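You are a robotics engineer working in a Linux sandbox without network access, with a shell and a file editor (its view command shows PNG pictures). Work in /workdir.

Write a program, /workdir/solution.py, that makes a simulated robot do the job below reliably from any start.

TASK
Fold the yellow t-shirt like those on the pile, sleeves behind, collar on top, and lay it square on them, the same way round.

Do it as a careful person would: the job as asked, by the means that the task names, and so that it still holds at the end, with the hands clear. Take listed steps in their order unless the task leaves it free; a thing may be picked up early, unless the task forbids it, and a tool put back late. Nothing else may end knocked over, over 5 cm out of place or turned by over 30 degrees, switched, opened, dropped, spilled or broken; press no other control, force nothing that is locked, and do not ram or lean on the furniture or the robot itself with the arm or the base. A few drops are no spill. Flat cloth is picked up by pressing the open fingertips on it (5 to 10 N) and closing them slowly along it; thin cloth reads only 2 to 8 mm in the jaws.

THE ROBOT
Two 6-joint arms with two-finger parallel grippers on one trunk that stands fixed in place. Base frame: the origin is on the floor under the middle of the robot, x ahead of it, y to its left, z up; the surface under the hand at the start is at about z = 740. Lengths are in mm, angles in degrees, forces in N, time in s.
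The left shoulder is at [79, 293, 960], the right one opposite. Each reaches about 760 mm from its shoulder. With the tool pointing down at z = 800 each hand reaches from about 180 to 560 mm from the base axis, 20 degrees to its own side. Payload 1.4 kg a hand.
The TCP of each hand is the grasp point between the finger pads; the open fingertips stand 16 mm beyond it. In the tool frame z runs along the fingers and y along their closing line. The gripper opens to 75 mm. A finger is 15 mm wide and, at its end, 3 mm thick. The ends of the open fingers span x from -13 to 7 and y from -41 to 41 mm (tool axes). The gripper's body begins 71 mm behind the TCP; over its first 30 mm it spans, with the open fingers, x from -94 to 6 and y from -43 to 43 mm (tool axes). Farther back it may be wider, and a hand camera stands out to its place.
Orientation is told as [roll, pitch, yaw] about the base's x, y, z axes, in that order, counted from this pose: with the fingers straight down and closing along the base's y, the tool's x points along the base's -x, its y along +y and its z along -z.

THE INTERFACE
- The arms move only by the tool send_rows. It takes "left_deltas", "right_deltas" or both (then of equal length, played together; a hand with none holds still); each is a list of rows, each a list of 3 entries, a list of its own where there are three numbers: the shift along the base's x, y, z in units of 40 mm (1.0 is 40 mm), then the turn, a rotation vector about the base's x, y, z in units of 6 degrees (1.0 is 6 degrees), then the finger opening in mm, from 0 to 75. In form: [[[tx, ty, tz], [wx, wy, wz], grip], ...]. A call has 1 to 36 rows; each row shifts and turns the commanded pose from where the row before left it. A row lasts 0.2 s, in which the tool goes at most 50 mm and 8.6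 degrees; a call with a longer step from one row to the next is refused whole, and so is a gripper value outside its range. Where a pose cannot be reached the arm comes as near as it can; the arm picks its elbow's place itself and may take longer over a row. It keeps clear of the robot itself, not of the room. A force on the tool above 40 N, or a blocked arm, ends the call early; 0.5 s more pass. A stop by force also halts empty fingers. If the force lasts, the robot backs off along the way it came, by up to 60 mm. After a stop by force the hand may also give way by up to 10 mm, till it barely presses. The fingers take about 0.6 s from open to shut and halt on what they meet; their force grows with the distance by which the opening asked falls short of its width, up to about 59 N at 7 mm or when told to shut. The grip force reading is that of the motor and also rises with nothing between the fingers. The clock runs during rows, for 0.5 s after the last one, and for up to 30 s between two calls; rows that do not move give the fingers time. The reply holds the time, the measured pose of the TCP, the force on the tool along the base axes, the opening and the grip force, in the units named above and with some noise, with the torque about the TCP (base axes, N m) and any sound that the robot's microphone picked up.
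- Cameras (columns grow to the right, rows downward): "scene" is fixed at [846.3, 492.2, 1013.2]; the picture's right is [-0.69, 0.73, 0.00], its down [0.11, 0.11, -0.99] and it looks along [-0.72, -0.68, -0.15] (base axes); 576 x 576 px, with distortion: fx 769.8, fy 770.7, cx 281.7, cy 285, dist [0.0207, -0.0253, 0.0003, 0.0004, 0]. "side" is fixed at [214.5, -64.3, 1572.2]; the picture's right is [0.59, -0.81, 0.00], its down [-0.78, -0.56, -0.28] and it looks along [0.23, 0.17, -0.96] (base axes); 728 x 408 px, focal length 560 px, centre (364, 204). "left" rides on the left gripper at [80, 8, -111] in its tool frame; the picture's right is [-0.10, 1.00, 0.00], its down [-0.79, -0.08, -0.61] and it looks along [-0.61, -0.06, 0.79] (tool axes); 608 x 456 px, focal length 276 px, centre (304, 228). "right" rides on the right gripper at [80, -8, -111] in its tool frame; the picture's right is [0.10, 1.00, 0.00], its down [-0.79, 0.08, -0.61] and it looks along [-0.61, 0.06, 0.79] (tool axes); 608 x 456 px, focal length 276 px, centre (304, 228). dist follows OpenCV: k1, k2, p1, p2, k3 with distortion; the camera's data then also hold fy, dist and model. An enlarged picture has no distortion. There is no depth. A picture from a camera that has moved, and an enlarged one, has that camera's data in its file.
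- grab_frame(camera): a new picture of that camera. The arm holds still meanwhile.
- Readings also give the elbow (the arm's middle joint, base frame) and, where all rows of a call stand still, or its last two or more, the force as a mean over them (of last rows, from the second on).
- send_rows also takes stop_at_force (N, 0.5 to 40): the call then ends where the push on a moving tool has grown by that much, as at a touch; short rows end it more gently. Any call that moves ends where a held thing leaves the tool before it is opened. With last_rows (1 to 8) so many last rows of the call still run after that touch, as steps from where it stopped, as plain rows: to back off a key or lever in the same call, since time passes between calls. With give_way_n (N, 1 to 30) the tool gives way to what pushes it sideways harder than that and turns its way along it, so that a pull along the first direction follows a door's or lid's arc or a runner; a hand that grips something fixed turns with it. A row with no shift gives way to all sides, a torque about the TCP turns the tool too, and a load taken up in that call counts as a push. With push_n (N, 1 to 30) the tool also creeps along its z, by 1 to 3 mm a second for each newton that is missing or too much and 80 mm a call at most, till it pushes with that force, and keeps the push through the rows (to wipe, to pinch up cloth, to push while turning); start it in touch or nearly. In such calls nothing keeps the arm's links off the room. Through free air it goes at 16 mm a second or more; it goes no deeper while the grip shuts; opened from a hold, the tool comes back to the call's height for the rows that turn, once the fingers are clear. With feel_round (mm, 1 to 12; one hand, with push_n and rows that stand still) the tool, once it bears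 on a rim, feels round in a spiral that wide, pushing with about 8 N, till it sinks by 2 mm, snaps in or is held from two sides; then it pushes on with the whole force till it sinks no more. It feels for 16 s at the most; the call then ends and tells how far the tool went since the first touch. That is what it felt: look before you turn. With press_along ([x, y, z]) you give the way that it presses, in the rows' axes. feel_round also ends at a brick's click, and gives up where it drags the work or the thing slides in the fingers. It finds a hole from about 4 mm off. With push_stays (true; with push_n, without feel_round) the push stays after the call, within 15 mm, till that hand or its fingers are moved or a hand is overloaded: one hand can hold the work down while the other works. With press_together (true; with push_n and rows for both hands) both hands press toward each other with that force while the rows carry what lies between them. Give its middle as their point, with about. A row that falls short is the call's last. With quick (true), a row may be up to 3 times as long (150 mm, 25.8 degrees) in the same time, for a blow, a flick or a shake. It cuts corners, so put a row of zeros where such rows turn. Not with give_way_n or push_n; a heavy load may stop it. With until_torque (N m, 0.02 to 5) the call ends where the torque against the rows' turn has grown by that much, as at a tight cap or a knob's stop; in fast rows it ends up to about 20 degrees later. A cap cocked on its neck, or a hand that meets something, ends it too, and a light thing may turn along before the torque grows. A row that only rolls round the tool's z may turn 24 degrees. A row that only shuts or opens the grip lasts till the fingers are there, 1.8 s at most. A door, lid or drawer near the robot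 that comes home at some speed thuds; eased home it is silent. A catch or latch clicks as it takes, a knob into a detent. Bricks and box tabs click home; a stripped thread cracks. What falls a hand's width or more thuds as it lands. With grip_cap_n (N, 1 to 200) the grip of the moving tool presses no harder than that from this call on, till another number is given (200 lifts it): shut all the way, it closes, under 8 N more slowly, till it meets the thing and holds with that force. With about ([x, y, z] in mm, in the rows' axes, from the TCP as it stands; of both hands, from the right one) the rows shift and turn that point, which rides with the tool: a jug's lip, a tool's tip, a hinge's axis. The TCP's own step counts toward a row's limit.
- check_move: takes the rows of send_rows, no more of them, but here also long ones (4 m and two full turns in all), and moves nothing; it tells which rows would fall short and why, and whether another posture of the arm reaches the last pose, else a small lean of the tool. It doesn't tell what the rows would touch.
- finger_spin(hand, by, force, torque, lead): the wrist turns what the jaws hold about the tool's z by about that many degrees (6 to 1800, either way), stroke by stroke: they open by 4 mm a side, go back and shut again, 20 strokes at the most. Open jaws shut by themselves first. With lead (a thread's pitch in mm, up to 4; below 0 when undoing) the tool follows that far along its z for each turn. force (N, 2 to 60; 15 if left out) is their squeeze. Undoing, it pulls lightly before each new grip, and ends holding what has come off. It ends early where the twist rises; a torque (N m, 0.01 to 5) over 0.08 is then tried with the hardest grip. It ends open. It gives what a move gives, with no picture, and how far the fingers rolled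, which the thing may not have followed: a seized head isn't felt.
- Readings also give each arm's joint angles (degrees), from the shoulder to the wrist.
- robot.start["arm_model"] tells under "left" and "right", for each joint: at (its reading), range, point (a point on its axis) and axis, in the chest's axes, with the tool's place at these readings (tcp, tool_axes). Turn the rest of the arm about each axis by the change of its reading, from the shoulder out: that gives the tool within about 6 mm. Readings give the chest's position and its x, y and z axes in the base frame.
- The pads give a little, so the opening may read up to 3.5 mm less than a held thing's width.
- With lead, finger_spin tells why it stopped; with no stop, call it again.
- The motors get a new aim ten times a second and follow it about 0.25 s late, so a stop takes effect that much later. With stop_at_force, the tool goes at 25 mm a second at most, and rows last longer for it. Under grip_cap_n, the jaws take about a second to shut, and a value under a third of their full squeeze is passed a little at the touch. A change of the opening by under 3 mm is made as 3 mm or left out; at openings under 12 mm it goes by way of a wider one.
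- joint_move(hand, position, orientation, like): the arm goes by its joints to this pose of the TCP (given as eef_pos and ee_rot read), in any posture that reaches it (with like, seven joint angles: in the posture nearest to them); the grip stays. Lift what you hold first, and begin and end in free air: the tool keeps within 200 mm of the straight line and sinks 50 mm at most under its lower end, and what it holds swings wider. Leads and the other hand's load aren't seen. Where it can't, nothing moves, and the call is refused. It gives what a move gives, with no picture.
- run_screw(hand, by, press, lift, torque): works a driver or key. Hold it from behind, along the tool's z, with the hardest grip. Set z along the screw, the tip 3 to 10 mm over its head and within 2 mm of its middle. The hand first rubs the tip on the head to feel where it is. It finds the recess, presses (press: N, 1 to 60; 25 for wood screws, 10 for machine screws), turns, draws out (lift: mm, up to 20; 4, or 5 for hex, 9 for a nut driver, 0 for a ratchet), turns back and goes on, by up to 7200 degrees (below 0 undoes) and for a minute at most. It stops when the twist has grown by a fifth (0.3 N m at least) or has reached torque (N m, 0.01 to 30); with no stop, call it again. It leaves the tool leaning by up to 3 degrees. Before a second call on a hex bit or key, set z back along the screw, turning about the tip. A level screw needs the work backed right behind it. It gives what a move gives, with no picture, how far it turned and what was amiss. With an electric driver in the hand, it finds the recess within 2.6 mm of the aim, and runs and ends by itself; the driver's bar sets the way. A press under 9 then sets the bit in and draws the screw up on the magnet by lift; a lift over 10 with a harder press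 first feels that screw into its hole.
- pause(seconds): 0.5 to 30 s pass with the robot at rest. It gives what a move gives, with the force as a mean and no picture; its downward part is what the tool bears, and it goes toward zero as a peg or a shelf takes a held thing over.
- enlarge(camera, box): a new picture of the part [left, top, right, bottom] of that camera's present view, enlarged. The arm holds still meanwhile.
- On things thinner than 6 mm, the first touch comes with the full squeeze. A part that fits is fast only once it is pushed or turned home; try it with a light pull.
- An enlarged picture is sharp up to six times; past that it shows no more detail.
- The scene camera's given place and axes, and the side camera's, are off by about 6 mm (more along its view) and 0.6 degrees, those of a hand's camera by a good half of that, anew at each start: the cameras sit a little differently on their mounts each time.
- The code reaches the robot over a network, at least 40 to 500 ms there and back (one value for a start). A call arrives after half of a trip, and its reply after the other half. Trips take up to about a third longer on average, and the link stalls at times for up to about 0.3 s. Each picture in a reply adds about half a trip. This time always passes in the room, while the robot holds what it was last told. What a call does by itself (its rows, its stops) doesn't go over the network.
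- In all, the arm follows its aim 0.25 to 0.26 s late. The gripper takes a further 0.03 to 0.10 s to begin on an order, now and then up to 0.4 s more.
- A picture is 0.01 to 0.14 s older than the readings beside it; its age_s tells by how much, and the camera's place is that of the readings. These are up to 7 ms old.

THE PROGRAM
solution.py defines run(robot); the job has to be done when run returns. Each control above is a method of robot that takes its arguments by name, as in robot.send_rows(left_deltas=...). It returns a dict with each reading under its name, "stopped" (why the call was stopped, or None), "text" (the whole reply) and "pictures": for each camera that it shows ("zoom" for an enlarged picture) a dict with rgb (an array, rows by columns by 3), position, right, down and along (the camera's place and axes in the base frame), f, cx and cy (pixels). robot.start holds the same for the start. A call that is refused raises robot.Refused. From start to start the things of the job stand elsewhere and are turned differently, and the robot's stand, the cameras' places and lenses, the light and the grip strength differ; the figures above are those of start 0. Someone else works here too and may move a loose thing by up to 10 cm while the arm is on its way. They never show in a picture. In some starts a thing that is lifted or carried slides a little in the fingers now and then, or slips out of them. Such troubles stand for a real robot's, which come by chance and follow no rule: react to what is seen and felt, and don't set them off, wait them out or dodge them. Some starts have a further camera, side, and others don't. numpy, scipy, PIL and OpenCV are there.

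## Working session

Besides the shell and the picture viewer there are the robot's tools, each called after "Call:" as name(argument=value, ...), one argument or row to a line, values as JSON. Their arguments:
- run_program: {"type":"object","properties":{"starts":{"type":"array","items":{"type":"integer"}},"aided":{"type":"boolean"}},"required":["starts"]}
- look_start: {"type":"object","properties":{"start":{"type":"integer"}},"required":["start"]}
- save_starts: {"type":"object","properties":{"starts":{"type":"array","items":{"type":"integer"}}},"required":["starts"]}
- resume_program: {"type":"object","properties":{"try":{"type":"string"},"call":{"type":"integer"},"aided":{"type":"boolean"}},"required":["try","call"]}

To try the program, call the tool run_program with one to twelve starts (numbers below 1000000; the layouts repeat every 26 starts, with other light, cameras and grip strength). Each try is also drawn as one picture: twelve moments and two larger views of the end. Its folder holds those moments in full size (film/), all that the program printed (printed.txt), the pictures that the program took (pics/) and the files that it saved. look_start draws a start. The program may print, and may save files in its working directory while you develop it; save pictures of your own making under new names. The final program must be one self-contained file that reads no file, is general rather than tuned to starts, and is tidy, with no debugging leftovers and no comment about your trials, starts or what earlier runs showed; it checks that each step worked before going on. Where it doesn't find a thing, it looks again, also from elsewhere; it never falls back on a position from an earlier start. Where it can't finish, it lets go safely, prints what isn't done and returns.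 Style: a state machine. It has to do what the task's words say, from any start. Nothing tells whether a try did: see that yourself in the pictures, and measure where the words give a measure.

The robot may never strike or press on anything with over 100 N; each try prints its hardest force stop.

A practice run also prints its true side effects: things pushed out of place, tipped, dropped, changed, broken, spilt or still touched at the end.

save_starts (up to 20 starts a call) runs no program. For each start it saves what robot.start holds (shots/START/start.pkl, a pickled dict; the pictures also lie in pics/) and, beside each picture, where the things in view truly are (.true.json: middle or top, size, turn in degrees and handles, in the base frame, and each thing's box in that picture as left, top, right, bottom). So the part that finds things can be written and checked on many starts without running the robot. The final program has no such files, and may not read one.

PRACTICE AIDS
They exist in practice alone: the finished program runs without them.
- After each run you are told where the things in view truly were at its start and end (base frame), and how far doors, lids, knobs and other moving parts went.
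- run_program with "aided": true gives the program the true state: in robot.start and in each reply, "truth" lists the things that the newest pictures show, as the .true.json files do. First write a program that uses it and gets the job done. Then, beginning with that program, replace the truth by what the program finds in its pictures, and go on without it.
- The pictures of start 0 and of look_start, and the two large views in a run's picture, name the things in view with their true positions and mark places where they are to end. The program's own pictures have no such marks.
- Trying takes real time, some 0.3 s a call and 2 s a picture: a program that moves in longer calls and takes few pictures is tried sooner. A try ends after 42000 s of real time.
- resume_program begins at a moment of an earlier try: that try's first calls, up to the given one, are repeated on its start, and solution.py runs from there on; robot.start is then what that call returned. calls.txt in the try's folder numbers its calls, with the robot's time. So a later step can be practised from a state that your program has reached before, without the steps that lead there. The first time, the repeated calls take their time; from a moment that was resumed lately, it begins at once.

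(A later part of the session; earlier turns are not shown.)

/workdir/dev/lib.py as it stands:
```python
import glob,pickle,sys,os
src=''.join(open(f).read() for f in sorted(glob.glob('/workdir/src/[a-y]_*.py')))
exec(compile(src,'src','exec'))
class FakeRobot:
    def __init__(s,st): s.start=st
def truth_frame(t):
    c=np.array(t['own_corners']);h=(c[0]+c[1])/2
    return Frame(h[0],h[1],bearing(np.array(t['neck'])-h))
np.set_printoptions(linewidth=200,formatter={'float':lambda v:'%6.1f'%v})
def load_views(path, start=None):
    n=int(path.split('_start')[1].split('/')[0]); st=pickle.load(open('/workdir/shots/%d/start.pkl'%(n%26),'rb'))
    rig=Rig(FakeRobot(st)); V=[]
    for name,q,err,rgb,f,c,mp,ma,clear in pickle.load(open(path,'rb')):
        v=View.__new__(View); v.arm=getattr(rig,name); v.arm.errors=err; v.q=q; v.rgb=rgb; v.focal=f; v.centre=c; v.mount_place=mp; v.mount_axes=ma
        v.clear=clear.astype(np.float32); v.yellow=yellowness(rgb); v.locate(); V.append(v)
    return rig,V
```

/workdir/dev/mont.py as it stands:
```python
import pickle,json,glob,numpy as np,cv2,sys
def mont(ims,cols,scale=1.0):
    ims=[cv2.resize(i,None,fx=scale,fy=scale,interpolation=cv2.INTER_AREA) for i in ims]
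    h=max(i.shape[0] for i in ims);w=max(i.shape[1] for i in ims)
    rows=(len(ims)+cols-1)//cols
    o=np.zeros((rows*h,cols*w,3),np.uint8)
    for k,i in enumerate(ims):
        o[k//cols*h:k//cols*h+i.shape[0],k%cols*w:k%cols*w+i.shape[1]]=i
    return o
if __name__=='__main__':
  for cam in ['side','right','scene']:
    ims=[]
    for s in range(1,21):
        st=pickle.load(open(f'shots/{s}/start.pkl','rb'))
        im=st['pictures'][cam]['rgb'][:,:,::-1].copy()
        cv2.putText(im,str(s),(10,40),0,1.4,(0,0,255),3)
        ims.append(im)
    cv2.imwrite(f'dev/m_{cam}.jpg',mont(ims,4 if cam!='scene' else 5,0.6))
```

```bash
cd /workdir && cat dev/hook.py dev/v1.py dev/build.sh dev/sheet.py
```

```text
# ---- development harness
import os, pickle, time, traceback
START = int(os.path.basename(os.getcwd()).split('start')[1].split('_')[0]) if 'start' in os.path.basename(os.getcwd()) else 0
OUT = open('out.txt', 'w', buffering=1)
np.set_printoptions(linewidth=200, formatter={'float': lambda v: '%.1f' % v})
def say(*a): print(*a, file=OUT)
RESUME = None; STOP = None; TRACE = (); SNAPS = {}
class Halt(BaseException): pass
class Spy:
    def __init__(s, robot): s.r = robot; s.start = robot.start; s.n = 0; s.truth = {}; s.clock = 0; s.note(robot.start); s.state = ''; s.k = 0
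    def note(s, r):
        for t in r.get('truth') or []:
            if 'own_corners' in t: s.truth['shirt'] = t
            elif 'folded' in t['name'] and t['centre'][2] > 785: s.truth['pile'] = t
    def tell(s, label):
        t = s.truth.get('shirt')
        if t: say('TRUTH', label, dict(c=np.array(t['own_corners']).round().astype(int).tolist(), neck=t['neck'], top=t['top_z'], centre=t.get('centre'), size=t.get('size'), pile=[s.truth.get('pile', {}).get(k) for k in ('centre', 'yaw')]))
    def snap(s, cam, name):
        try: p = s.grab_frame(camera=cam)['pictures'][cam]['rgb']
        except Exception: return
        cv2.imwrite('s_%03d_%s.jpg' % (s.n, name), p[..., ::-1])
    def __getattr__(s, name):
        f = getattr(s.r, name)
        if name == 'Refused': return f
        def call(**k):
            r = f(**k); s.n += 1; s.note(r)
            if name in ('send_rows', 'joint_move', 'pause'):
                s.clock = r['clock']
                say('  #%d %s t=%.1f' % (s.n, name[:5], r['clock']), *['%s %s %s g%.1f F%s' % (h[0], np.array(r[h + '_eef_pos']), np.array(r[h + '_ee_rot']), r[h + '_finger_gap'], np.array(r[h + '_ft_force'])) for h in ('left', 'right') if h + '_deltas' in k or k.get('hand') == h], r['stopped'] or '', [r[x] for x in r if 'reach' in x] or '')
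            if name == 'check_move' and 'every row is in reach' not in r['text']: say('  #%d check' % s.n, r['text'][:260].replace('\n', ' '))
            return r
        return call
def freeze(o):
    if isinstance(o, Arm): return ('arm', o.name)
    if isinstance(o, (Frame, Pose, Folded, Patch, View)): return ('obj', type(o).__name__, {k: freeze(v) for k, v in o.__dict__.items() if k != 'yellow'})
    if isinstance(o, list): return [freeze(x) for x in o]
    return o
def thaw(o, rig):
    if isinstance(o, tuple) and len(o) and isinstance(o[0], str):
        if o[0] == 'arm': return getattr(rig, o[1])
        if o[0] == 'obj':
            c = globals()[o[1]]; x = c.__new__(c); x.__dict__.update({k: thaw(v, rig) for k, v in o[2].items()})
            if o[1] == 'View': x.yellow = yellowness(x.rgb)
            return x
    if isinstance(o, list): return [thaw(x, rig) for x in o]
    return o
def keep(name, V):
    pickle.dump([(v.arm.name, v.q, v.arm.errors, v.rgb, v.focal, v.centre, v.mount_place, v.mount_axes, v.clear.astype(np.uint8)) for v in V], open('v_%s.pkl' % name, 'wb'))
def brief(p): return None if p is None else '%s %.1f L %.0f W %.0f neck %.0f like %.1f' % (p.middle()[:2], p.frame.angle, p.length, p.width, p.neck, p.likeness)
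def after(name, call):
    f = globals()[name]
    def g(*a, **k):
        r = f(*a, **k); call(r, *a, **k); return r
    globals()[name] = g
def looked(V, rig, *a):
    s = rig.robot; s.k += 1; keep('%02d_%s' % (s.k, s.state), V); s.tell('%02d_%s' % (s.k, s.state))
after('look', looked)
after('fit_shirt', lambda r, *a: say('FIT', r[0].origin[:2], '%.1f share %.2f' % (r[0].angle, r[2])))
after('pinch', lambda r, rig, g: say('PINCH', [(a.name, a.gap) for a in g]))
after('scoop', lambda r, rig, arm, *a: (say('SCOOP', arm.gap, arm.goal.tip), rig.robot.snap(arm.name, 'scoop')))
_follow = Rig.follow
def follow(rig, paths, **k):
    _follow(rig, paths, **k); s = rig.robot
    if s.state in TRACE and any(a.gap > 0.6 and a.goal.grip in (0, 24, 30) for a in paths): s.snap('scene', s.state); s.tell('trace')
Rig.follow = follow
def watched(name):
    f = getattr(Job, name)
    def state(job):
        s = job.rig.robot; s.state = name; say('STATE', name, 'call', s.n, 't %.0f' % s.clock)
        data = dict(state=name, k=s.k, job={k: freeze(v) for k, v in job.__dict__.items() if k not in ('rig', 'views')}, views=freeze(job.views) if name == 'fold_side' and len(job.sides) == 1 else [],
                    arms={a.name: {k: freeze(v) for k, v in a.__dict__.items()} for a in job.rig.arms})
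        pickle.dump(data, open('st_%03d_%s.pkl' % (s.n, name), 'wb'))
        if STOP and STOP(job, name): raise Halt()
        try: r = f(job)
        except Exception as e: say('TROUBLE', name, repr(e)); say(traceback.format_exc()[-900:]); raise
        if name in ('find_pile', 'check_pile'): say('PILE', brief(job.pile), job.top)
        if name in ('check_strip',) or r is not None and r.__name__ == 'draw_in': say('STRIP', brief(job.strip), job.strip.patch.sides(10, 420)[::25, 1:].T.astype(int).tolist())
        if name == 'check_package': say('PACKAGE', brief(job.package))
        if name == 'inspect': say('OVERHANG', job.overhang)
        if name == 'find_shirt': say('ERRORS', job.rig.left.errors, job.rig.right.errors)
        return r
    state.__name__ = name; setattr(Job, name, state)
for _n in [k for k, v in vars(Job).items() if callable(v) and k not in ('__init__', 'run', 'second_look', 'measure_pile', 'fold_lines', 'stage') and v.__code__.co_argcount == 1]: watched(_n)
def variant(k): pass
def run(robot):
    spy = Spy(robot); variant(START // 26); job = None
    if RESUME and type(robot).__name__ != 'Dry':
        import glob
        folder, call = RESUME(robot.start); path = sorted(glob.glob('/workdir/runs/%s/st_%03d_*.pkl' % (folder, call)), key=os.path.getmtime)[0]; data = pickle.load(open(path, 'rb'))
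        spy.start = {**pickle.load(open('/workdir/shots/%d/start.pkl' % (START % 26), 'rb')), **robot.start}; spy.n = call; spy.k = data['k']
        job = Job(spy)
        for a in job.rig.arms: a.__dict__.update({k: thaw(v, job.rig) for k, v in data['arms'][a.name].items()}); a.read(robot.start)
        job.__dict__.update({k: thaw(v, job.rig) for k, v in data['job'].items()}); job.views = thaw(data['views'], job.rig)
        job.visits[data['state']] -= 1; job.find_shirt = getattr(job, data['state'])
    try: (job or Job(spy)).run()
    except Halt: pass
    except Exception as e: say(traceback.format_exc()); print('CRASH', repr(e)[:150])
TRACE = ('fold_side', 'fold_collar')
def variant(k):
    k %= 12
    end, roll, wipe = [((14, 22), 0, 35), ((18, 28), 0, 35), ((26, 34), 0, 35), ((14, 22), 25, 35), ((18, 28), 25, 35), ((26, 34), 25, 35), ((14, 22), 0, 20), ((18, 28), 0, 20),
                       ((18, 28), 25, 20), ((18, 28), 0, 35), ((14, 22), 25, 0), ((35, 42), 25, 35)][k]
    FOLD.update(sleeve_end=end, sleeve_roll=roll, sleeve_wipe=wipe)
    if k in (8, 9): FOLD.update(lead=0.3, rise=0.7)
    COLLAR.update(round=(25, 60)[k % 2])
    TWIRL.update(force=(3, 6)[k // 2 % 2], back=(0, 12)[k % 2])
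    DRAG.update(high=(95, 75, 115)[k % 3], beyond=15)
    say(FOLD, COLLAR, TWIRL, DRAG)
#!/bin/bash
# usage: build.sh [variant files]  -> /workdir/solution.py ; without arguments the clean program
cd /workdir
if [ $# -gt 0 ]; then cat src/[a-y]_*.py dev/hook.py "$@" > ${TARGET:-solution.py}; else cat src/[a-y]_*.py > ${TARGET:-solution.py}; fi
python3 -m py_compile ${TARGET:-solution.py}
"""contact sheet: sheet.py RUN kind[,kind] [starts...] ; one column per start, one row per picked look"""
import sys,re,ast; sys.path.insert(0,'/workdir/dev')
from lib import *
exec(open('/workdir/dev/relief.py').read())
def truths(d):
    out={}
    for l in open(d+'/out.txt'):
        if l.startswith('TRUTH') and not l.startswith('TRUTH trace'): out[l.split()[1]]=ast.literal_eval(l[l.index('{'):])
    return out
def top(V,f,span,z,cell=1.25,power=12,one=None):
    us=np.arange(span[0][1],span[0][0],-cell); vs=np.arange(span[1][1],span[1][0],-cell)
    P=f.point(*np.meshgrid(us,vs,indexing='ij'),z); im=0; tot=0
    for v in (V if one is None else [V[one]]):
        px,o=v.project(P),P-v.place
        w=(sample(v.clear,px)>.99)*(o@v.axes[:,2]>30)*(o[...,2]**2/(o**2).sum(-1))**power
        im=im+w[...,None]*sample(v.rgb,px); tot=tot+w
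    return np.ascontiguousarray((im/np.maximum(tot,1e-30)[...,None]).astype(np.uint8)[...,::-1])
def label(im,t): cv2.putText(im,t,(3,14),0,0.5,(0,0,255),1,cv2.LINE_AA); return im
def grid(rows):
    h=[max(i.shape[0] for i in r) for r in rows]; W=max(sum(i.shape[1]+2 for i in r) for r in rows); out=np.zeros((sum(h)+2*len(h),W,3),np.uint8); y=0
    for r,hh in zip(rows,h):
        x=0
        for i in r: out[y:y+i.shape[0],x:x+i.shape[1]]=i; x+=i.shape[1]+2
        y+=hh+2
    return out
def dirs(run,starts=()): return sorted([d for d in glob.glob('/workdir/runs/%s_*'%run) if not starts or d.split('start')[1] in starts],key=lambda d:int(d.split('start')[1]))
def looks(d,kind): return sorted(glob.glob(d+'/v_??_%s.pkl'%kind))
if __name__=='__main__':
    rows=[]
    for spec in sys.argv[2].split(','):
        kind,i=spec.split(':'); row=[]
        for d in dirs(sys.argv[1],sys.argv[3:]):
            L=looks(d,kind)
            try: p=L[int(i)]
            except IndexError: continue
            rig,V=load_views(p); n=d.split('start')[1]
            if kind in('check_side','check_strip','check_flat'):
                x0=250 if kind!='check_strip' else 205
                t=truths(d).get(os.path.basename(p)[2:-4]); y=t['neck'][1] if t else 10
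                im=top(V,Frame(x0,y/2+5,0),((0,500),(-135,135)),748,1.9)
            else:
                t=truths(d)[os.path.basename(p)[2:-4]]; c=np.array(t['centre'] if kind!='inspect' else t['pile'][0]); z=765 if kind!='inspect' else 825
                a=0 if kind!='inspect' else t['pile'][1]+90
                im=top(V,Frame(*c[:2],a),((-150,150),(-140,140)),z,1.6)
            row.append(label(im,n+' '+os.path.basename(p)[2:4]))
        rows.append(row)
    cv2.imwrite('/workdir/dev/v.jpg',grid(rows),[cv2.IMWRITE_JPEG_QUALITY,88])
```

```bash
cd /workdir && cat dev/dry.py dev/lib.py dev/show.py; ls runs | tail -30; for s in 1021 965; do echo == $s; grep -v '^  #' runs/023_start$s/out.txt | cut -c1-260; done
```

```text
"""kinematic dry run of solution.py with rendered flat shapes"""
import sys,os,pickle,json,numpy as np,cv2,time
n=int(sys.argv[1]);d='/tmp/dry/000_start%d'%n;os.system('rm -rf '+d);os.makedirs(d,exist_ok=True);os.chdir(d)
SRC=os.environ.get('TARGET','/workdir/solution.py')
G={};exec(compile(open(SRC).read(),SRC,'exec'),G);globals().update({k:v for k,v in G.items() if k[0]!='_' and k not in('n','d')})
def folded_shape(L,W=180): return np.array([(0,-W/2),(0,W/2),(L-19,W/2),(L-8,62),(L+3,52),(L-6,38),(L-12,0),(L-6,-38),(L+3,-52),(L-8,-62),(L-19,-W/2)])
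class Dry:
    class Refused(Exception): pass
    def __init__(s,n):
        s.start=pickle.load(open('/workdir/shots/%d/start.pkl'%(n%26),'rb'));s.A={h:Arm(h,s.start) for h in('left','right')};s.t=0
        T=[];import glob
        for f in sorted(glob.glob('/workdir/shots/%d/pics/*.true.json'%(n%26))):
            j=json.load(open(f));T+=j if isinstance(j,list) else j.get('things',[])
        s.cmd={h:list(a.chain(a.q)[:2]) for h,a in s.A.items()};s.mount={}
        for h,a in s.A.items():
            p=s.start['pictures'][h];tcp,tool=s.cmd[h];s.mount[h]=(tool.T@(np.array(p['position'])-tcp),tool.T@np.array([p['right'],p['down'],p['along']]).T,p)
        t=[t for t in T if 'own_corners' in t][0];c=np.array(t['own_corners']);h=(c[0]+c[1])/2
        s.f=Frame(h[0],h[1],bearing(np.array(t['neck'])-h));s.shape=outline(PATTERN);s.z=743;s.mark=False
        x,y,a=pickle.load(open('/workdir/dev/piles.pkl','rb')).get(n%26,(420,-520,-80));s.q=Frame(*(np.array([x,y,0])-110*heading(a+90))[:2],a+90);s.pinched=0
    def reply(s):
        r=dict(clock=s.t,stopped=None,text='')
        for h,a in s.A.items():
            q=np.insert(a.q,2,0);tcp,tool=a.chain(a.q)[:2]
            r.update({h+'_joint angles':q,h+'_finger_gap':max(a.gap,7*s.pinched),h+'_ft_force':[0,0,0],h+'_eef_pos':tcp,h+'_ee_rot':Rotation.from_matrix(tool@TOOL_DOWN.T).as_euler('xyz',degrees=True),h+'_gripper_force':0})
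        return r
    def send_rows(s,**k):
        for h,a in s.A.items():
            rows=k.get(h+'_deltas') or []
            assert len(rows)<=36
            for t,w,g in rows:
                assert np.linalg.norm(t)*40<=50 and np.linalg.norm(w)*6<=8.6
                s.cmd[h]=[s.cmd[h][0]+40*np.array(t),from_rotvec(6*np.array(w))@s.cmd[h][1]];a.gap=g
                tip=s.cmd[h][0]+s.cmd[h][1]@TIP;tip[2]=max(tip[2],743+max(0,abs(s.cmd[h][1][2,1])*g/2-3))
                q=a.solve(Pose(tip,s.cmd[h][1],0),margin=0)
                if q is not None:a.q=q
        s.t+=.5+.2*max(len(v) for x,v in k.items() if 'deltas' in x)
        return s.reply()
    def joint_move(s,hand,like,**k):
        a=s.A[hand];a.q=np.array(like)[JOINTS];s.cmd[hand]=list(a.chain(a.q)[:2]);return s.reply()
    def check_move(s,**k): return dict(text='every row is in reach')
    def pause(s,seconds): return s.reply()
    def grab_frame(s,camera):
        if camera not in s.A: raise s.Refused()
        a=s.A[camera];tcp,tool=a.chain(a.q)[:2];mp,ma,p=s.mount[camera];P=tcp+tool@mp;X=tool@ma
        r,c=np.indices((456,608));rays=np.stack([(c+.5-p['cx'])/p['f'],(r+.5-p['cy'])/p['f'],np.ones(r.shape)],-1)@X.T
        rgb=np.full((456,608,3),120.);disc=np.array([101+27*np.cos(np.arange(24)*.262),27*np.sin(np.arange(24)*.262)]).T
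        Y,B=(200,170,60),(90,90,200);layers=[(s.z,s.f,s.shape,Y),(797,s.q,folded_shape(218),Y),(802,s.q,disc,B)]+[(s.z+10,s.f,disc,B)]*s.mark
        for z,f,shape,col in sorted(layers,key=lambda l:l[0]):
            pts=P+rays*(z-P[2])/np.minimum(rays[...,2:],-1e-3);m=np.zeros((1200,1800),np.uint8)
            cv2.fillPoly(m,[np.round(f.point(*shape.T)[:,1::-1]+(900,0)).astype(np.int32)],255)
            y=cv2.remap(m,(pts[...,1]+900).astype(np.float32),pts[...,0].astype(np.float32),1)[...,None]/255
            rgb=y*col+(1-y)*rgb
        return dict(pictures={camera:dict(p,rgb=rgb.astype(np.uint8),position=P,right=X[:,0],down=X[:,1],along=X[:,2])})
R=Dry(n)
def then(name,call):
    f=G[name]
    def g(*a,**k):
        R.pinched=name in('fold_side','fold_collar','draw_onto');r=f(*a,**k);R.pinched=0;call(*a,**k);return r
    G[name]=g
def slid(rig,start,end,*a): R.f=end
def side(rig,f,s,*a):
    R.shape=R.shape.copy();m=R.shape[:,1]*s>90;R.shape[m,1]=s*90;R.shape[m&(R.shape[:,0]>400),0]=425
    if np.abs(R.shape[:,1]).max()<91:R.shape=folded_shape(440)
def collar(*a): R.f=Frame(*R.f.point(207,0)[:2],R.f.angle+180);R.shape=folded_shape(220);R.z=752;R.mark=True
def shoved(rig,arm,a,b,spin,*x): h=R.f.angle+spin*.97;R.f=Frame(*(R.f.point(110,0)+b-a-110*heading(h))[:2],h)
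def drawn(*a): R.f=Frame(*R.q.point(0,18)[:2],R.q.angle);R.z=812
for k,v in dict(slide=slid,fold_side=side,fold_collar=collar,shove=shoved,draw_onto=drawn).items():then(k,v)
t=time.time();G['run'](R);print('dry',n,'sim %.0f s, real %.0f s'%(R.t,time.time()-t))
import glob,pickle,sys,os
src=''.join(open(f).read() for f in sorted(glob.glob('/workdir/src/[a-y]_*.py')))
exec(compile(src,'src','exec'))
class FakeRobot:
    def __init__(s,st): s.start=st
def truth_frame(t):
    c=np.array(t['own_corners']);h=(c[0]+c[1])/2
    return Frame(h[0],h[1],bearing(np.array(t['neck'])-h))
np.set_printoptions(linewidth=200,formatter={'float':lambda v:'%6.1f'%v})
def load_views(path, start=None):
    n=int(path.split('_start')[1].split('/')[0]); st=pickle.load(open('/workdir/shots/%d/start.pkl'%(n%26),'rb'))
    rig=Rig(FakeRobot(st)); V=[]
    for name,q,err,rgb,f,c,mp,ma,clear in pickle.load(open(path,'rb')):
        v=View.__new__(View); v.arm=getattr(rig,name); v.arm.errors=err; v.q=q; v.rgb=rgb; v.focal=f; v.centre=c; v.mount_place=mp; v.mount_axes=ma
        v.clear=clear.astype(np.float32); v.yellow=yellowness(rgb); v.locate(); V.append(v)
    return rig,V
import sys,glob,cv2,os
sys.path.insert(0,'/workdir/dev')
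from mont import mont
out,cols,scale=sys.argv[1],int(sys.argv[2]),float(sys.argv[3])
ims=[];os.path.exists(out) and os.remove(out)
for f in [f for f in sys.argv[4:] if os.path.exists(f)]:
    im=cv2.imread(f)
    cv2.putText(im,os.path.basename(f)[:-4],(6,24),0,0.8,(0,0,255),2)
    ims.append(im)
cv2.imwrite(out,mont(ims,cols,scale),[cv2.IMWRITE_JPEG_QUALITY,88])
014_start764
014_start793
014_start821
015_start625
015_start654
015_start681
015_start711
015_start738
015_start764
015_start793
015_start821
016_start625
017_start625
018_start625
019_start625
020_start625
021_start625
022_start625
023_start1021
023_start1049
023_start1078
023_start1108
023_start1137
023_start1165
023_start1192
023_start1219
023_start1246
023_start938
023_start965
023_start994
== 1021
{'slack': 22, 'lead': 0.15, 'rise': 0.8, 'lift': 8, 'hem_roll': 45, 'hem_end': 8, 'hem_wipe': 0, 'sleeve_roll': 25, 'sleeve_end': (14, 22), 'sleeve_wipe': 35} {'wide': 70, 'round': 60, 'end': 26, 'roll': 15, 'wipe': 25, 'spare': 0} {'force': 6, 'lag': 0.06, 'p
STATE find_shirt call 0 t 0
TRUTH 01_find_shirt {'c': [[241, -177, 742], [276, 154, 742], [630, 203, 743], [577, -299, 743]], 'neck': [691.0, -57.0, 742.0], 'top': 748.0, 'centre': [489.0, -36.0, 742.0], 'size': None, 'pile': [[344.0, -413.0, 792.0], -75.0]}
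FIT [255.6 -12.1] -5.8 share 1.00
ERRORS [0.0 1.0 0.1 0.4 0.3 2.1 0.0 -0.3 -0.1 -9.8 0.3 0.1 0.4 1.7 -2.5] [0.3 1.3 -0.8 0.7 0.4 -2.1 -0.3 -0.2 0.1 0.3 -2.4 -5.1 -0.4 -1.7 2.2]
STATE find_pile call 20 t 15
TRUTH 02_find_pile {'c': [[241, -177, 742], [276, 154, 742], [630, 203, 743], [577, -299, 743]], 'neck': [691.0, -57.0, 742.0], 'top': 748.0, 'centre': [489.0, -36.0, 742.0], 'size': None, 'pile': [[344.0, -413.0, 792.0], -75.0]}
PILE [342.6 -420.1] 15.2 L 218 W 178 neck 3 like 1.8 800.2082775584594
STATE centre_shirt call 36 t 36
STATE check_flat call 46 t 51
TRUTH 03_check_flat {'c': [[272, -156, 742], [288, 176, 742], [637, 245, 742], [610, -256, 742]], 'neck': [712.0, -9.0, 742.0], 'top': 748.0, 'centre': [510.0, 0.0, 742.0], 'size': None, 'pile': [[344.0, -413.0, 792.0], -75.0]}
FIT [273.0 12.2] -2.5 share 0.92
STATE centre_shirt call 54 t 56
STATE fold_side call 54 t 56
FIT [271.9 7.6] -2.0 share 0.28
TRUTH trace {'c': [[287, -141, 742], [274, 163, 742], [620, 239, 741], [607, -262, 742]], 'neck': [702.0, -13.0, 742.0], 'top': 752.0, 'centre': [500.0, -8.0, 742.0], 'size': None, 'pile': [[344.0, -413.0, 792.0], -75.0]}
PINCH [('left', 2.5)]
TRUTH trace {'c': [[293, -135, 745], [274, 162, 742], [620, 239, 741], [606, -262, 742]], 'neck': [702.0, -13.0, 742.0], 'top': 755.0, 'centre': [500.0, -8.0, 742.0], 'size': None, 'pile': [[344.0, -413.0, 792.0], -75.0]}
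FIT [260.8 -1.2] -1.2 share 0.19
TRUTH trace {'c': [[294, -136, 745], [276, 161, 742], [623, 235, 742], [599, -263, 747]], 'neck': [700.0, -20.0, 742.0], 'top': 755.0, 'centre': [501.0, -11.0, 742.0], 'size': None, 'pile': [[344.0, -413.0, 792.0], -75.0]}
PINCH [('right', 3.4)]
TRUTH trace {'c': [[296, -58, 749], [274, 158, 742], [623, 235, 742], [631, -10, 775]], 'neck': [700.0, -20.0, 742.0], 'top': 777.0, 'centre': [502.0, 19.0, 745.0], 'size': None, 'pile': [[344.0, -413.0, 792.0], -75.0]}
TRUTH trace {'c': [[286, -53, 762], [274, 158, 742], [623, 234, 742], [608, -18, 778]], 'neck': [697.0, -17.0, 742.0], 'top': 783.0, 'centre': [499.0, 21.0, 745.0], 'size': None, 'pile': [[344.0, -413.0, 792.0], -75.0]}
STATE check_side call 79 t 92
TRUTH 04_check_side {'c': [[286, -53, 762], [274, 158, 742], [623, 234, 742], [608, -18, 778]], 'neck': [697.0, -17.0, 742.0], 'top': 783.0, 'centre': [499.0, 21.0, 745.0], 'size': None, 'pile': [[344.0, -413.0, 792.0], -75.0]}
FIT [262.3 -5.3] -1.6 share 0.55
STATE fold_side call 87 t 99
FIT [263.2 -8.2] -1.2 share 0.38
TRUTH trace {'c': [[283, -55, 761], [291, 142, 743], [621, 236, 742], [608, -18, 778]], 'neck': [696.0, -17.0, 742.0], 'top': 783.0, 'centre': [497.0, 22.0, 745.0], 'size': None, 'pile': [[344.0, -413.0, 792.0], -75.0]}
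PINCH [('right', 2.2)]
TRUTH trace {'c': [[283, -55, 762], [296, 136, 747], [621, 236, 742], [608, -18, 778]], 'neck': [696.0, -17.0, 742.0], 'top': 783.0, 'centre': [498.0, 22.0, 745.0], 'size': None, 'pile': [[344.0, -413.0, 792.0], -75.0]}
FIT [256.9 -1.1] -2.7 share 0.13
TRUTH trace {'c': [[285, -54, 762], [297, 137, 747], [613, 239, 745], [608, -14, 778]], 'neck': [696.0, -12.0, 742.0], 'top': 783.0, 'centre': [499.0, 25.0, 745.0], 'size': None, 'pile': [[344.0, -413.0, 792.0], -75.0]}
PINCH [('left', 3.4)]
TRUTH trace {'c': [[281, -46, 762], [294, 56, 751], [613, 0, 790], [609, -17, 758]], 'neck': [696.0, -12.0, 742.0], 'top': 792.0, 'centre': [497.0, -5.0, 748.0], 'size': None, 'pile': [[344.0, -413.0, 792.0], -75.0]}
TRUTH trace {'c': [[282, -46, 762], [273, 22, 757], [578, -25, 791], [599, -22, 757]], 'neck': [692.0, -16.0, 742.0], 'top': 791.0, 'centre': [493.0, -9.0, 748.0], 'size': None, 'pile': [[344.0, -413.0, 792.0], -75.0]}
STATE check_side call 113 t 136
TRUTH 05_check_side {'c': [[282, -46, 762], [273, 22, 757], [577, -26, 791], [599, -22, 757]], 'neck': [692.0, -16.0, 742.0], 'top': 791.0, 'centre': [493.0, -9.0, 748.0], 'size': None, 'pile': [[344.0, -413.0, 792.0], -75.0]}
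FIT [258.0 7.0] -0.8 share 0.18
STRIP [480.0 -8.3] -1.7 L 439 W 170 neck -1 like 2.5 [[-83, -91, -89, -85, -83, -81, -83, -83, -83], [85, 87, 87, 87, 87, 87, 83, 79, 75]]
STATE draw_in call 121 t 143
STATE check_strip call 131 t 156
TRUTH 06_check_strip {'c': [[268, -31, 762], [261, 22, 757], [571, -25, 792], [593, -22, 757]], 'neck': [685.0, -15.0, 742.0], 'top': 792.0, 'centre': [484.0, -8.0, 748.0], 'size': None, 'pile': [[344.0, -413.0, 792.0], -75.0]}
STRIP [469.5 -7.6] -1.5 L 443 W 170 neck 1 like 2.5 [[-91, -91, -87, -85, -83, -83, -83, -85, -85], [87, 87, 89, 87, 89, 87, 83, 81, 77]]
STATE fold_collar call 139 t 161
TRUTH trace {'c': [[273, -30, 762], [267, 24, 757], [579, -25, 793], [601, -23, 758]], 'neck': [686.0, -15.0, 744.0], 'top': 793.0, 'centre': [490.0, -9.0, 748.0], 'size': None, 'pile': [[344.0, -413.0, 792.0], -75.0]}
PINCH [('left', 3.1), ('right', 2.8)]
TRUTH trace {'c': [[270, -29, 746], [262, 27, 747], [342, -46, 751], [308, 1, 748]], 'neck': [285.0, -6.0, 770.0], 'top': 784.0, 'centre': [338.0, -6.0, 754.0], 'size': None, 'pile': [[344.0, -413.0, 792.0], -75.0]}
TRUTH trace {'c': [[271, -29, 751], [263, 26, 749], [342, -46, 751], [308, 1, 749]], 'neck': [217.0, -11.0, 742.0], 'top': 782.0, 'centre': [337.0, -7.0, 754.0], 'size': None, 'pile': [[344.0, -413.0, 792.0], -75.0]}
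STATE check_package call 154 t 182
TRUTH 07_check_package {'c': [[271, -29, 751], [263, 26, 749], [342, -46, 751], [308, 1, 749]], 'neck': [217.0, -11.0, 742.0], 'top': 782.0, 'centre': [337.0, -7.0, 754.0], 'size': None, 'pile': [[344.0, -413.0, 792.0], -75.0]}
PACKAGE [321.4 -4.1] 178.2 L 228 W 182 neck 12 like 0.4
STATE line_up call 168 t 197
STATE check_package call 177 t 221
TRUTH 08_check_package {'c': [[353, -95, 753], [372, -149, 749], [283, -88, 751], [323, -130, 749]], 'neck': [410.0, -108.0, 742.0], 'top': 782.0, 'centre': [292.0, -128.0, 753.0], 'size': None, 'pile': [[344.0, -413.0, 792.0], -75.0]}
PACKAGE [302.1 -129.7] 7.5 L 225 W 182 neck 9 like 1.1
STATE line_up call 189 t 233
STATE check_package call 197 t 247
TRUTH 09_check_package {'c': [[344, -91, 753], [372, -142, 749], [272, -96, 749], [320, -130, 749]], 'neck': [402.0, -94.0, 742.0], 'top': 780.0, 'centre': [289.0, -134.0, 752.0], 'size': None, 'pile': [[344.0, -413.0, 792.0], -75.0]}
PACKAGE [299.0 -132.9] 16.2 L 226 W 182 neck 10 like 0.5
STATE line_up call 209 t 260
STATE check_pile call 209 t 260
TRUTH 10_check_pile {'c': [[344, -91, 753], [372, -142, 749], [272, -96, 749], [320, -130, 749]], 'neck': [402.0, -94.0, 742.0], 'top': 780.0, 'centre': [289.0, -134.0, 752.0], 'size': None, 'pile': [[344.0, -413.0, 792.0], -75.0]}
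PILE [341.8 -419.0] 15.8 L 210 W 176 neck 0 like 1.8 805.7309260049052
STATE lay_on call 221 t 273
SCOOP 5.6 [307.4 -186.3 766.6]
STATE inspect call 234 t 301
TRUTH 11_inspect {'c': [[393, -358, 814], [422, -447, 812], [327, -383, 815], [371, -417, 814]], 'neck': [449.0, -400.0, 804.0], 'top': 836.0, 'centre': [338.0, -424.0, 815.0], 'size': None, 'pile': [[345.0, -416.0, 792.0], -74.0]}
OVERHANG [1.0 8.9 15.0 -3.0]
STATE inspect call 254 t 326
TRUTH 12_inspect {'c': [[393, -358, 813], [422, -447, 812], [326, -382, 814], [372, -419, 813]], 'neck': [450.0, -400.0, 804.0], 'top': 836.0, 'centre': [338.0, -424.0, 815.0], 'size': None, 'pile': [[345.0, -415.0, 792.0], -74.0]}
OVERHANG [-1.0 10.4 13.0 -1.0]
STATE inspect call 275 t 353
TRUTH 13_inspect {'c': [[394, -357, 813], [422, -447, 812], [326, -382, 814], [372, -420, 813]], 'neck': [450.0, -400.0, 804.0], 'top': 835.0, 'centre': [337.0, -424.0, 815.0], 'size': None, 'pile': [[345.0, -415.0, 792.0], -74.0]}
OVERHANG [-1.0 10.3 13.0 -1.0]
STATE finish call 287 t 367
== 965
{'slack': 22, 'lead': 0.15, 'rise': 0.8, 'lift': 8, 'hem_roll': 45, 'hem_end': 8, 'hem_wipe': 0, 'sleeve_roll': 0, 'sleeve_end': (18, 28), 'sleeve_wipe': 35} {'wide': 70, 'round': 60, 'end': 26, 'roll': 15, 'wipe': 25, 'spare': 0} {'force': 3, 'lag': 0.06, 'pl
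STATE find_shirt call 0 t 0
TRUTH 01_find_shirt {'c': [[170, -168, 742], [198, 164, 742], [551, 220, 743], [508, -283, 743]], 'neck': [617.0, -38.0, 742.0], 'top': 748.0, 'centre': [415.0, -22.0, 742.0], 'size': None, 'pile': [[382.0, -492.0, 792.0], -72.0]}
FIT [183.4 -0.4] -5.4 share 1.00
ERRORS [0.8 1.1 0.6 -2.5 0.5 -1.0 0.3 0.2 -0.1 -3.7 1.3 -5.4 -2.5 3.2 2.3] [-0.9 1.6 -0.6 1.5 -1.5 2.2 -0.3 0.4 0.1 -3.5 -0.3 -1.9 2.5 -3.1 0.6]
STATE find_pile call 20 t 20
TRUTH 02_find_pile {'c': [[170, -168, 742], [198, 164, 742], [551, 220, 743], [508, -283, 743]], 'neck': [617.0, -38.0, 742.0], 'top': 748.0, 'centre': [415.0, -22.0, 742.0], 'size': None, 'pile': [[382.0, -492.0, 792.0], -72.0]}
PILE [375.6 -499.3] 18.7 L 215 W 176 neck 1 like 2.0 795.8384934660786
STATE centre_shirt call 36 t 46
STATE check_flat call 45 t 63
TRUTH 03_check_flat {'c': [[286, -163, 742], [279, 170, 742], [623, 262, 741], [633, -241, 741]], 'neck': [715.0, 13.0, 742.0], 'top': 747.0, 'centre': [514.0, 8.0, 742.0], 'size': None, 'pile': [[382.0, -492.0, 792.0], -72.0]}
FIT [278.0 2.7] 0.9 share 0.93
STATE centre_shirt call 53 t 70
STATE fold_side call 53 t 70
FIT [278.2 -0.6] 1.2 share 0.34
TRUTH trace {'c': [[300, -146, 743], [267, 156, 742], [608, 255, 741], [628, -246, 742]], 'neck': [707.0, 8.0, 742.0], 'top': 754.0, 'centre': [505.0, 1.0, 742.0], 'size': None, 'pile': [[382.0, -492.0, 792.0], -72.0]}
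PINCH [('left', 2.2)]
TRUTH trace {'c': [[306, -142, 747], [267, 156, 742], [608, 255, 741], [628, -246, 742]], 'neck': [707.0, 8.0, 742.0], 'top': 756.0, 'centre': [505.0, 1.0, 742.0], 'size': None, 'pile': [[382.0, -492.0, 792.0], -72.0]}
FIT [267.6 -6.3] 2.0 share 0.19
TRUTH trace {'c': [[306, -142, 747], [269, 155, 742], [612, 252, 741], [620, -247, 747]], 'neck': [704.0, 2.0, 742.0], 'top': 755.0, 'centre': [505.0, -3.0, 742.0], 'size': None, 'pile': [[382.0, -492.0, 792.0], -72.0]}
PINCH [('right', 3.4)]
TRUTH trace {'c': [[304, -62, 752], [267, 149, 742], [611, 252, 742], [635, 7, 770]], 'neck': [705.0, 2.0, 742.0], 'top': 777.0, 'centre': [505.0, 27.0, 745.0], 'size': None, 'pile': [[382.0, -492.0, 792.0], -72.0]}
TRUTH trace {'c': [[283, -38, 756], [267, 151, 742], [612, 252, 742], [606, 68, 757]], 'neck': [705.0, 2.0, 742.0], 'top': 760.0, 'centre': [503.0, 30.0, 744.0], 'size': None, 'pile': [[382.0, -492.0, 792.0], -72.0]}
STATE check_side call 79 t 114
TRUTH 04_check_side {'c': [[283, -38, 756], [267, 151, 742], [612, 252, 742], [606, 68, 757]], 'neck': [705.0, 2.0, 742.0], 'top': 760.0, 'centre': [503.0, 30.0, 744.0], 'size': None, 'pile': [[382.0, -492.0, 792.0], -72.0]}
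FIT [270.4 -13.7] 1.7 share 0.59
STATE fold_side call 87 t 122
FIT [270.5 -13.0] 2.1 share 0.31
TRUTH trace {'c': [[275, -37, 755], [283, 137, 741], [605, 254, 742], [599, 71, 757]], 'neck': [698.0, 5.0, 742.0], 'top': 760.0, 'centre': [496.0, 33.0, 744.0], 'size': None, 'pile': [[382.0, -492.0, 792.0], -72.0]}
PINCH [('right', 2.9)]
TRUTH trace {'c': [[276, -37, 755], [290, 131, 744], [604, 254, 742], [599, 71, 757]], 'neck': [698.0, 5.0, 742.0], 'top': 760.0, 'centre': [496.0, 33.0, 744.0], 'size': None, 'pile': [[382.0, -492.0, 792.0], -72.0]}
FIT [259.4 -5.4] 0.4 share 0.20
TRUTH trace {'c': [[277, -36, 756], [290, 131, 744], [598, 255, 746], [598, 75, 757]], 'neck': [697.0, 11.0, 742.0], 'top': 760.0, 'centre': [497.0, 36.0, 744.0], 'size': None, 'pile': [[382.0, -492.0, 792.0], -72.0]}
PINCH [('left', 3.6)]
TRUTH trace {'c': [[276, -32, 756], [292, 57, 750], [623, 16, 782], [599, 75, 755]], 'neck': [697.0, 11.0, 742.0], 'top': 790.0, 'centre': [497.0, 6.0, 748.0], 'size': None, 'pile': [[382.0, -492.0, 792.0], -72.0]}
TRUTH trace {'c': [[276, -36, 755], [273, 19, 757], [595, -66, 767], [599, 75, 755]], 'neck': [697.0, 11.0, 742.0], 'top': 768.0, 'centre': [495.0, 2.0, 747.0], 'size': None, 'pile': [[382.0, -492.0, 792.0], -72.0]}
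STATE check_side call 112 t 165
TRUTH 05_check_side {'c': [[276, -36, 755], [273, 19, 757], [595, -66, 767], [599, 75, 755]], 'neck': [697.0, 11.0, 742.0], 'top': 768.0, 'centre': [495.0, 2.0, 747.0], 'size': None, 'pile': [[382.0, -492.0, 792.0], -72.0]}
FIT [261.8 -10.0] 3.1 share 0.18
STRIP [484.3 0.5] 1.7 L 438 W 168 neck 2 like 2.0 [[-87, -85, -83, -83, -83, -83, -83, -85, -83], [81, 83, 85, 85, 85, 85, 85, 81, 81]]
STATE draw_in call 120 t 174
STATE check_strip call 129 t 189
TRUTH 06_check_strip {'c': [[254, -35, 755], [253, 20, 757], [573, -69, 767], [579, 72, 754]], 'neck': [677.0, 6.0, 742.0], 'top': 767.0, 'centre': [475.0, 0.0, 747.0], 'size': None, 'pile': [[382.0, -492.0, 792.0], -72.0]}
STRIP [463.3 -1.0] 1.2 L 439 W 169 neck -1 like 2.1 [[-87, -85, -85, -85, -85, -83, -83, -85, -85], [83, 85, 85, 85, 85, 85, 85, 81, 81]]
STATE fold_collar call 137 t 195
TRUTH trace {'c': [[261, -33, 753], [259, 20, 756], [585, -70, 766], [592, 70, 752]], 'neck': [679.0, 7.0, 744.0], 'top': 766.0, 'centre': [482.0, -1.0, 747.0], 'size': None, 'pile': [[382.0, -492.0, 792.0], -72.0]}
PINCH [('left', 3.1), ('right', 2.4)]
TRUTH trace {'c': [[247, -32, 749], [242, 17, 750], [319, -44, 758], [295, 49, 753]], 'neck': [281.0, -6.0, 767.0], 'top': 778.0, 'centre': [331.0, -4.0, 753.0], 'size': None, 'pile': [[382.0, -492.0, 792.0], -72.0]}
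TRUTH trace {'c': [[246, -32, 749], [241, 15, 752], [320, -44, 758], [295, 49, 754]], 'neck': [218.0, -7.0, 742.0], 'top': 774.0, 'centre': [330.0, -4.0, 754.0], 'size': None, 'pile': [[382.0, -492.0, 792.0], -72.0]}
STATE check_package call 153 t 222
TRUTH 07_check_package {'c': [[246, -32, 749], [241, 15, 752], [320, -44, 758], [295, 49, 754]], 'neck': [218.0, -7.0, 742.0], 'top': 775.0, 'centre': [330.0, -4.0, 754.0], 'size': None, 'pile': [[382.0, -492.0, 792.0], -72.0]}
PACKAGE [318.8 -3.2] -177.7 L 221 W 174 neck -5 like 3.1
STATE line_up call 167 t 241
STATE check_package call 177 t 268
TRUTH 08_check_package {'c': [[375, -177, 750], [392, -223, 753], [299, -183, 757], [342, -268, 754]], 'neck': [406.0, -198.0, 742.0], 'top': 776.0, 'centre': [298.0, -224.0, 753.0], 'size': None, 'pile': [[382.0, -492.0, 792.0], -72.0]}
PACKAGE [304.8 -221.1] 14.9 L 215 W 174 neck -3 like 2.3
STATE line_up call 189 t 282
STATE check_pile call 189 t 282
TRUTH 09_check_pile {'c': [[375, -177, 750], [392, -223, 753], [299, -183, 757], [342, -268, 754]], 'neck': [406.0, -198.0, 742.0], 'top': 776.0, 'centre': [298.0, -224.0, 753.0], 'size': None, 'pile': [[382.0, -492.0, 792.0], -72.0]}
PILE [376.9 -499.4] 18.6 L 212 W 174 neck 3 like 2.1 797.8281667322666
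STATE lay_on call 201 t 299
SCOOP 8.2 [311.3 -270.7 764.1]
STATE inspect call 214 t 329
TRUTH 10_inspect {'c': [[457, -450, 811], [469, -511, 808], [383, -463, 816], [425, -558, 823]], 'neck': [485.0, -496.0, 804.0], 'top': 847.0, 'centre': [381.0, -508.0, 817.0], 'size': None, 'pile': [[388.0, -509.0, 792.0], -68.0]}
OVERHANG [1.0 1.9 20.0 -2.0]
STATE inspect call 234 t 360
TRUTH 11_inspect {'c': [[457, -449, 810], [470, -511, 809], [383, -463, 811], [426, -557, 822]], 'neck': [486.0, -494.0, 804.0], 'top': 844.0, 'centre': [381.0, -507.0, 816.0], 'size': None, 'pile': [[388.0, -509.0, 792.0], -68.0]}
OVERHANG [-1.0 3.8 17.0 0.0]
STATE inspect call 254 t 391
TRUTH 12_inspect {'c': [[457, -449, 811], [470, -511, 809], [383, -462, 811], [425, -556, 821]], 'neck': [487.0, -492.0, 804.0], 'top': 843.0, 'centre': [381.0, -507.0, 816.0], 'size': None, 'pile': [[388.0, -509.0, 792.0], -68.0]}
OVERHANG [-1.0 3.9 16.0 0.0]
STATE finish call 266 t 407
```

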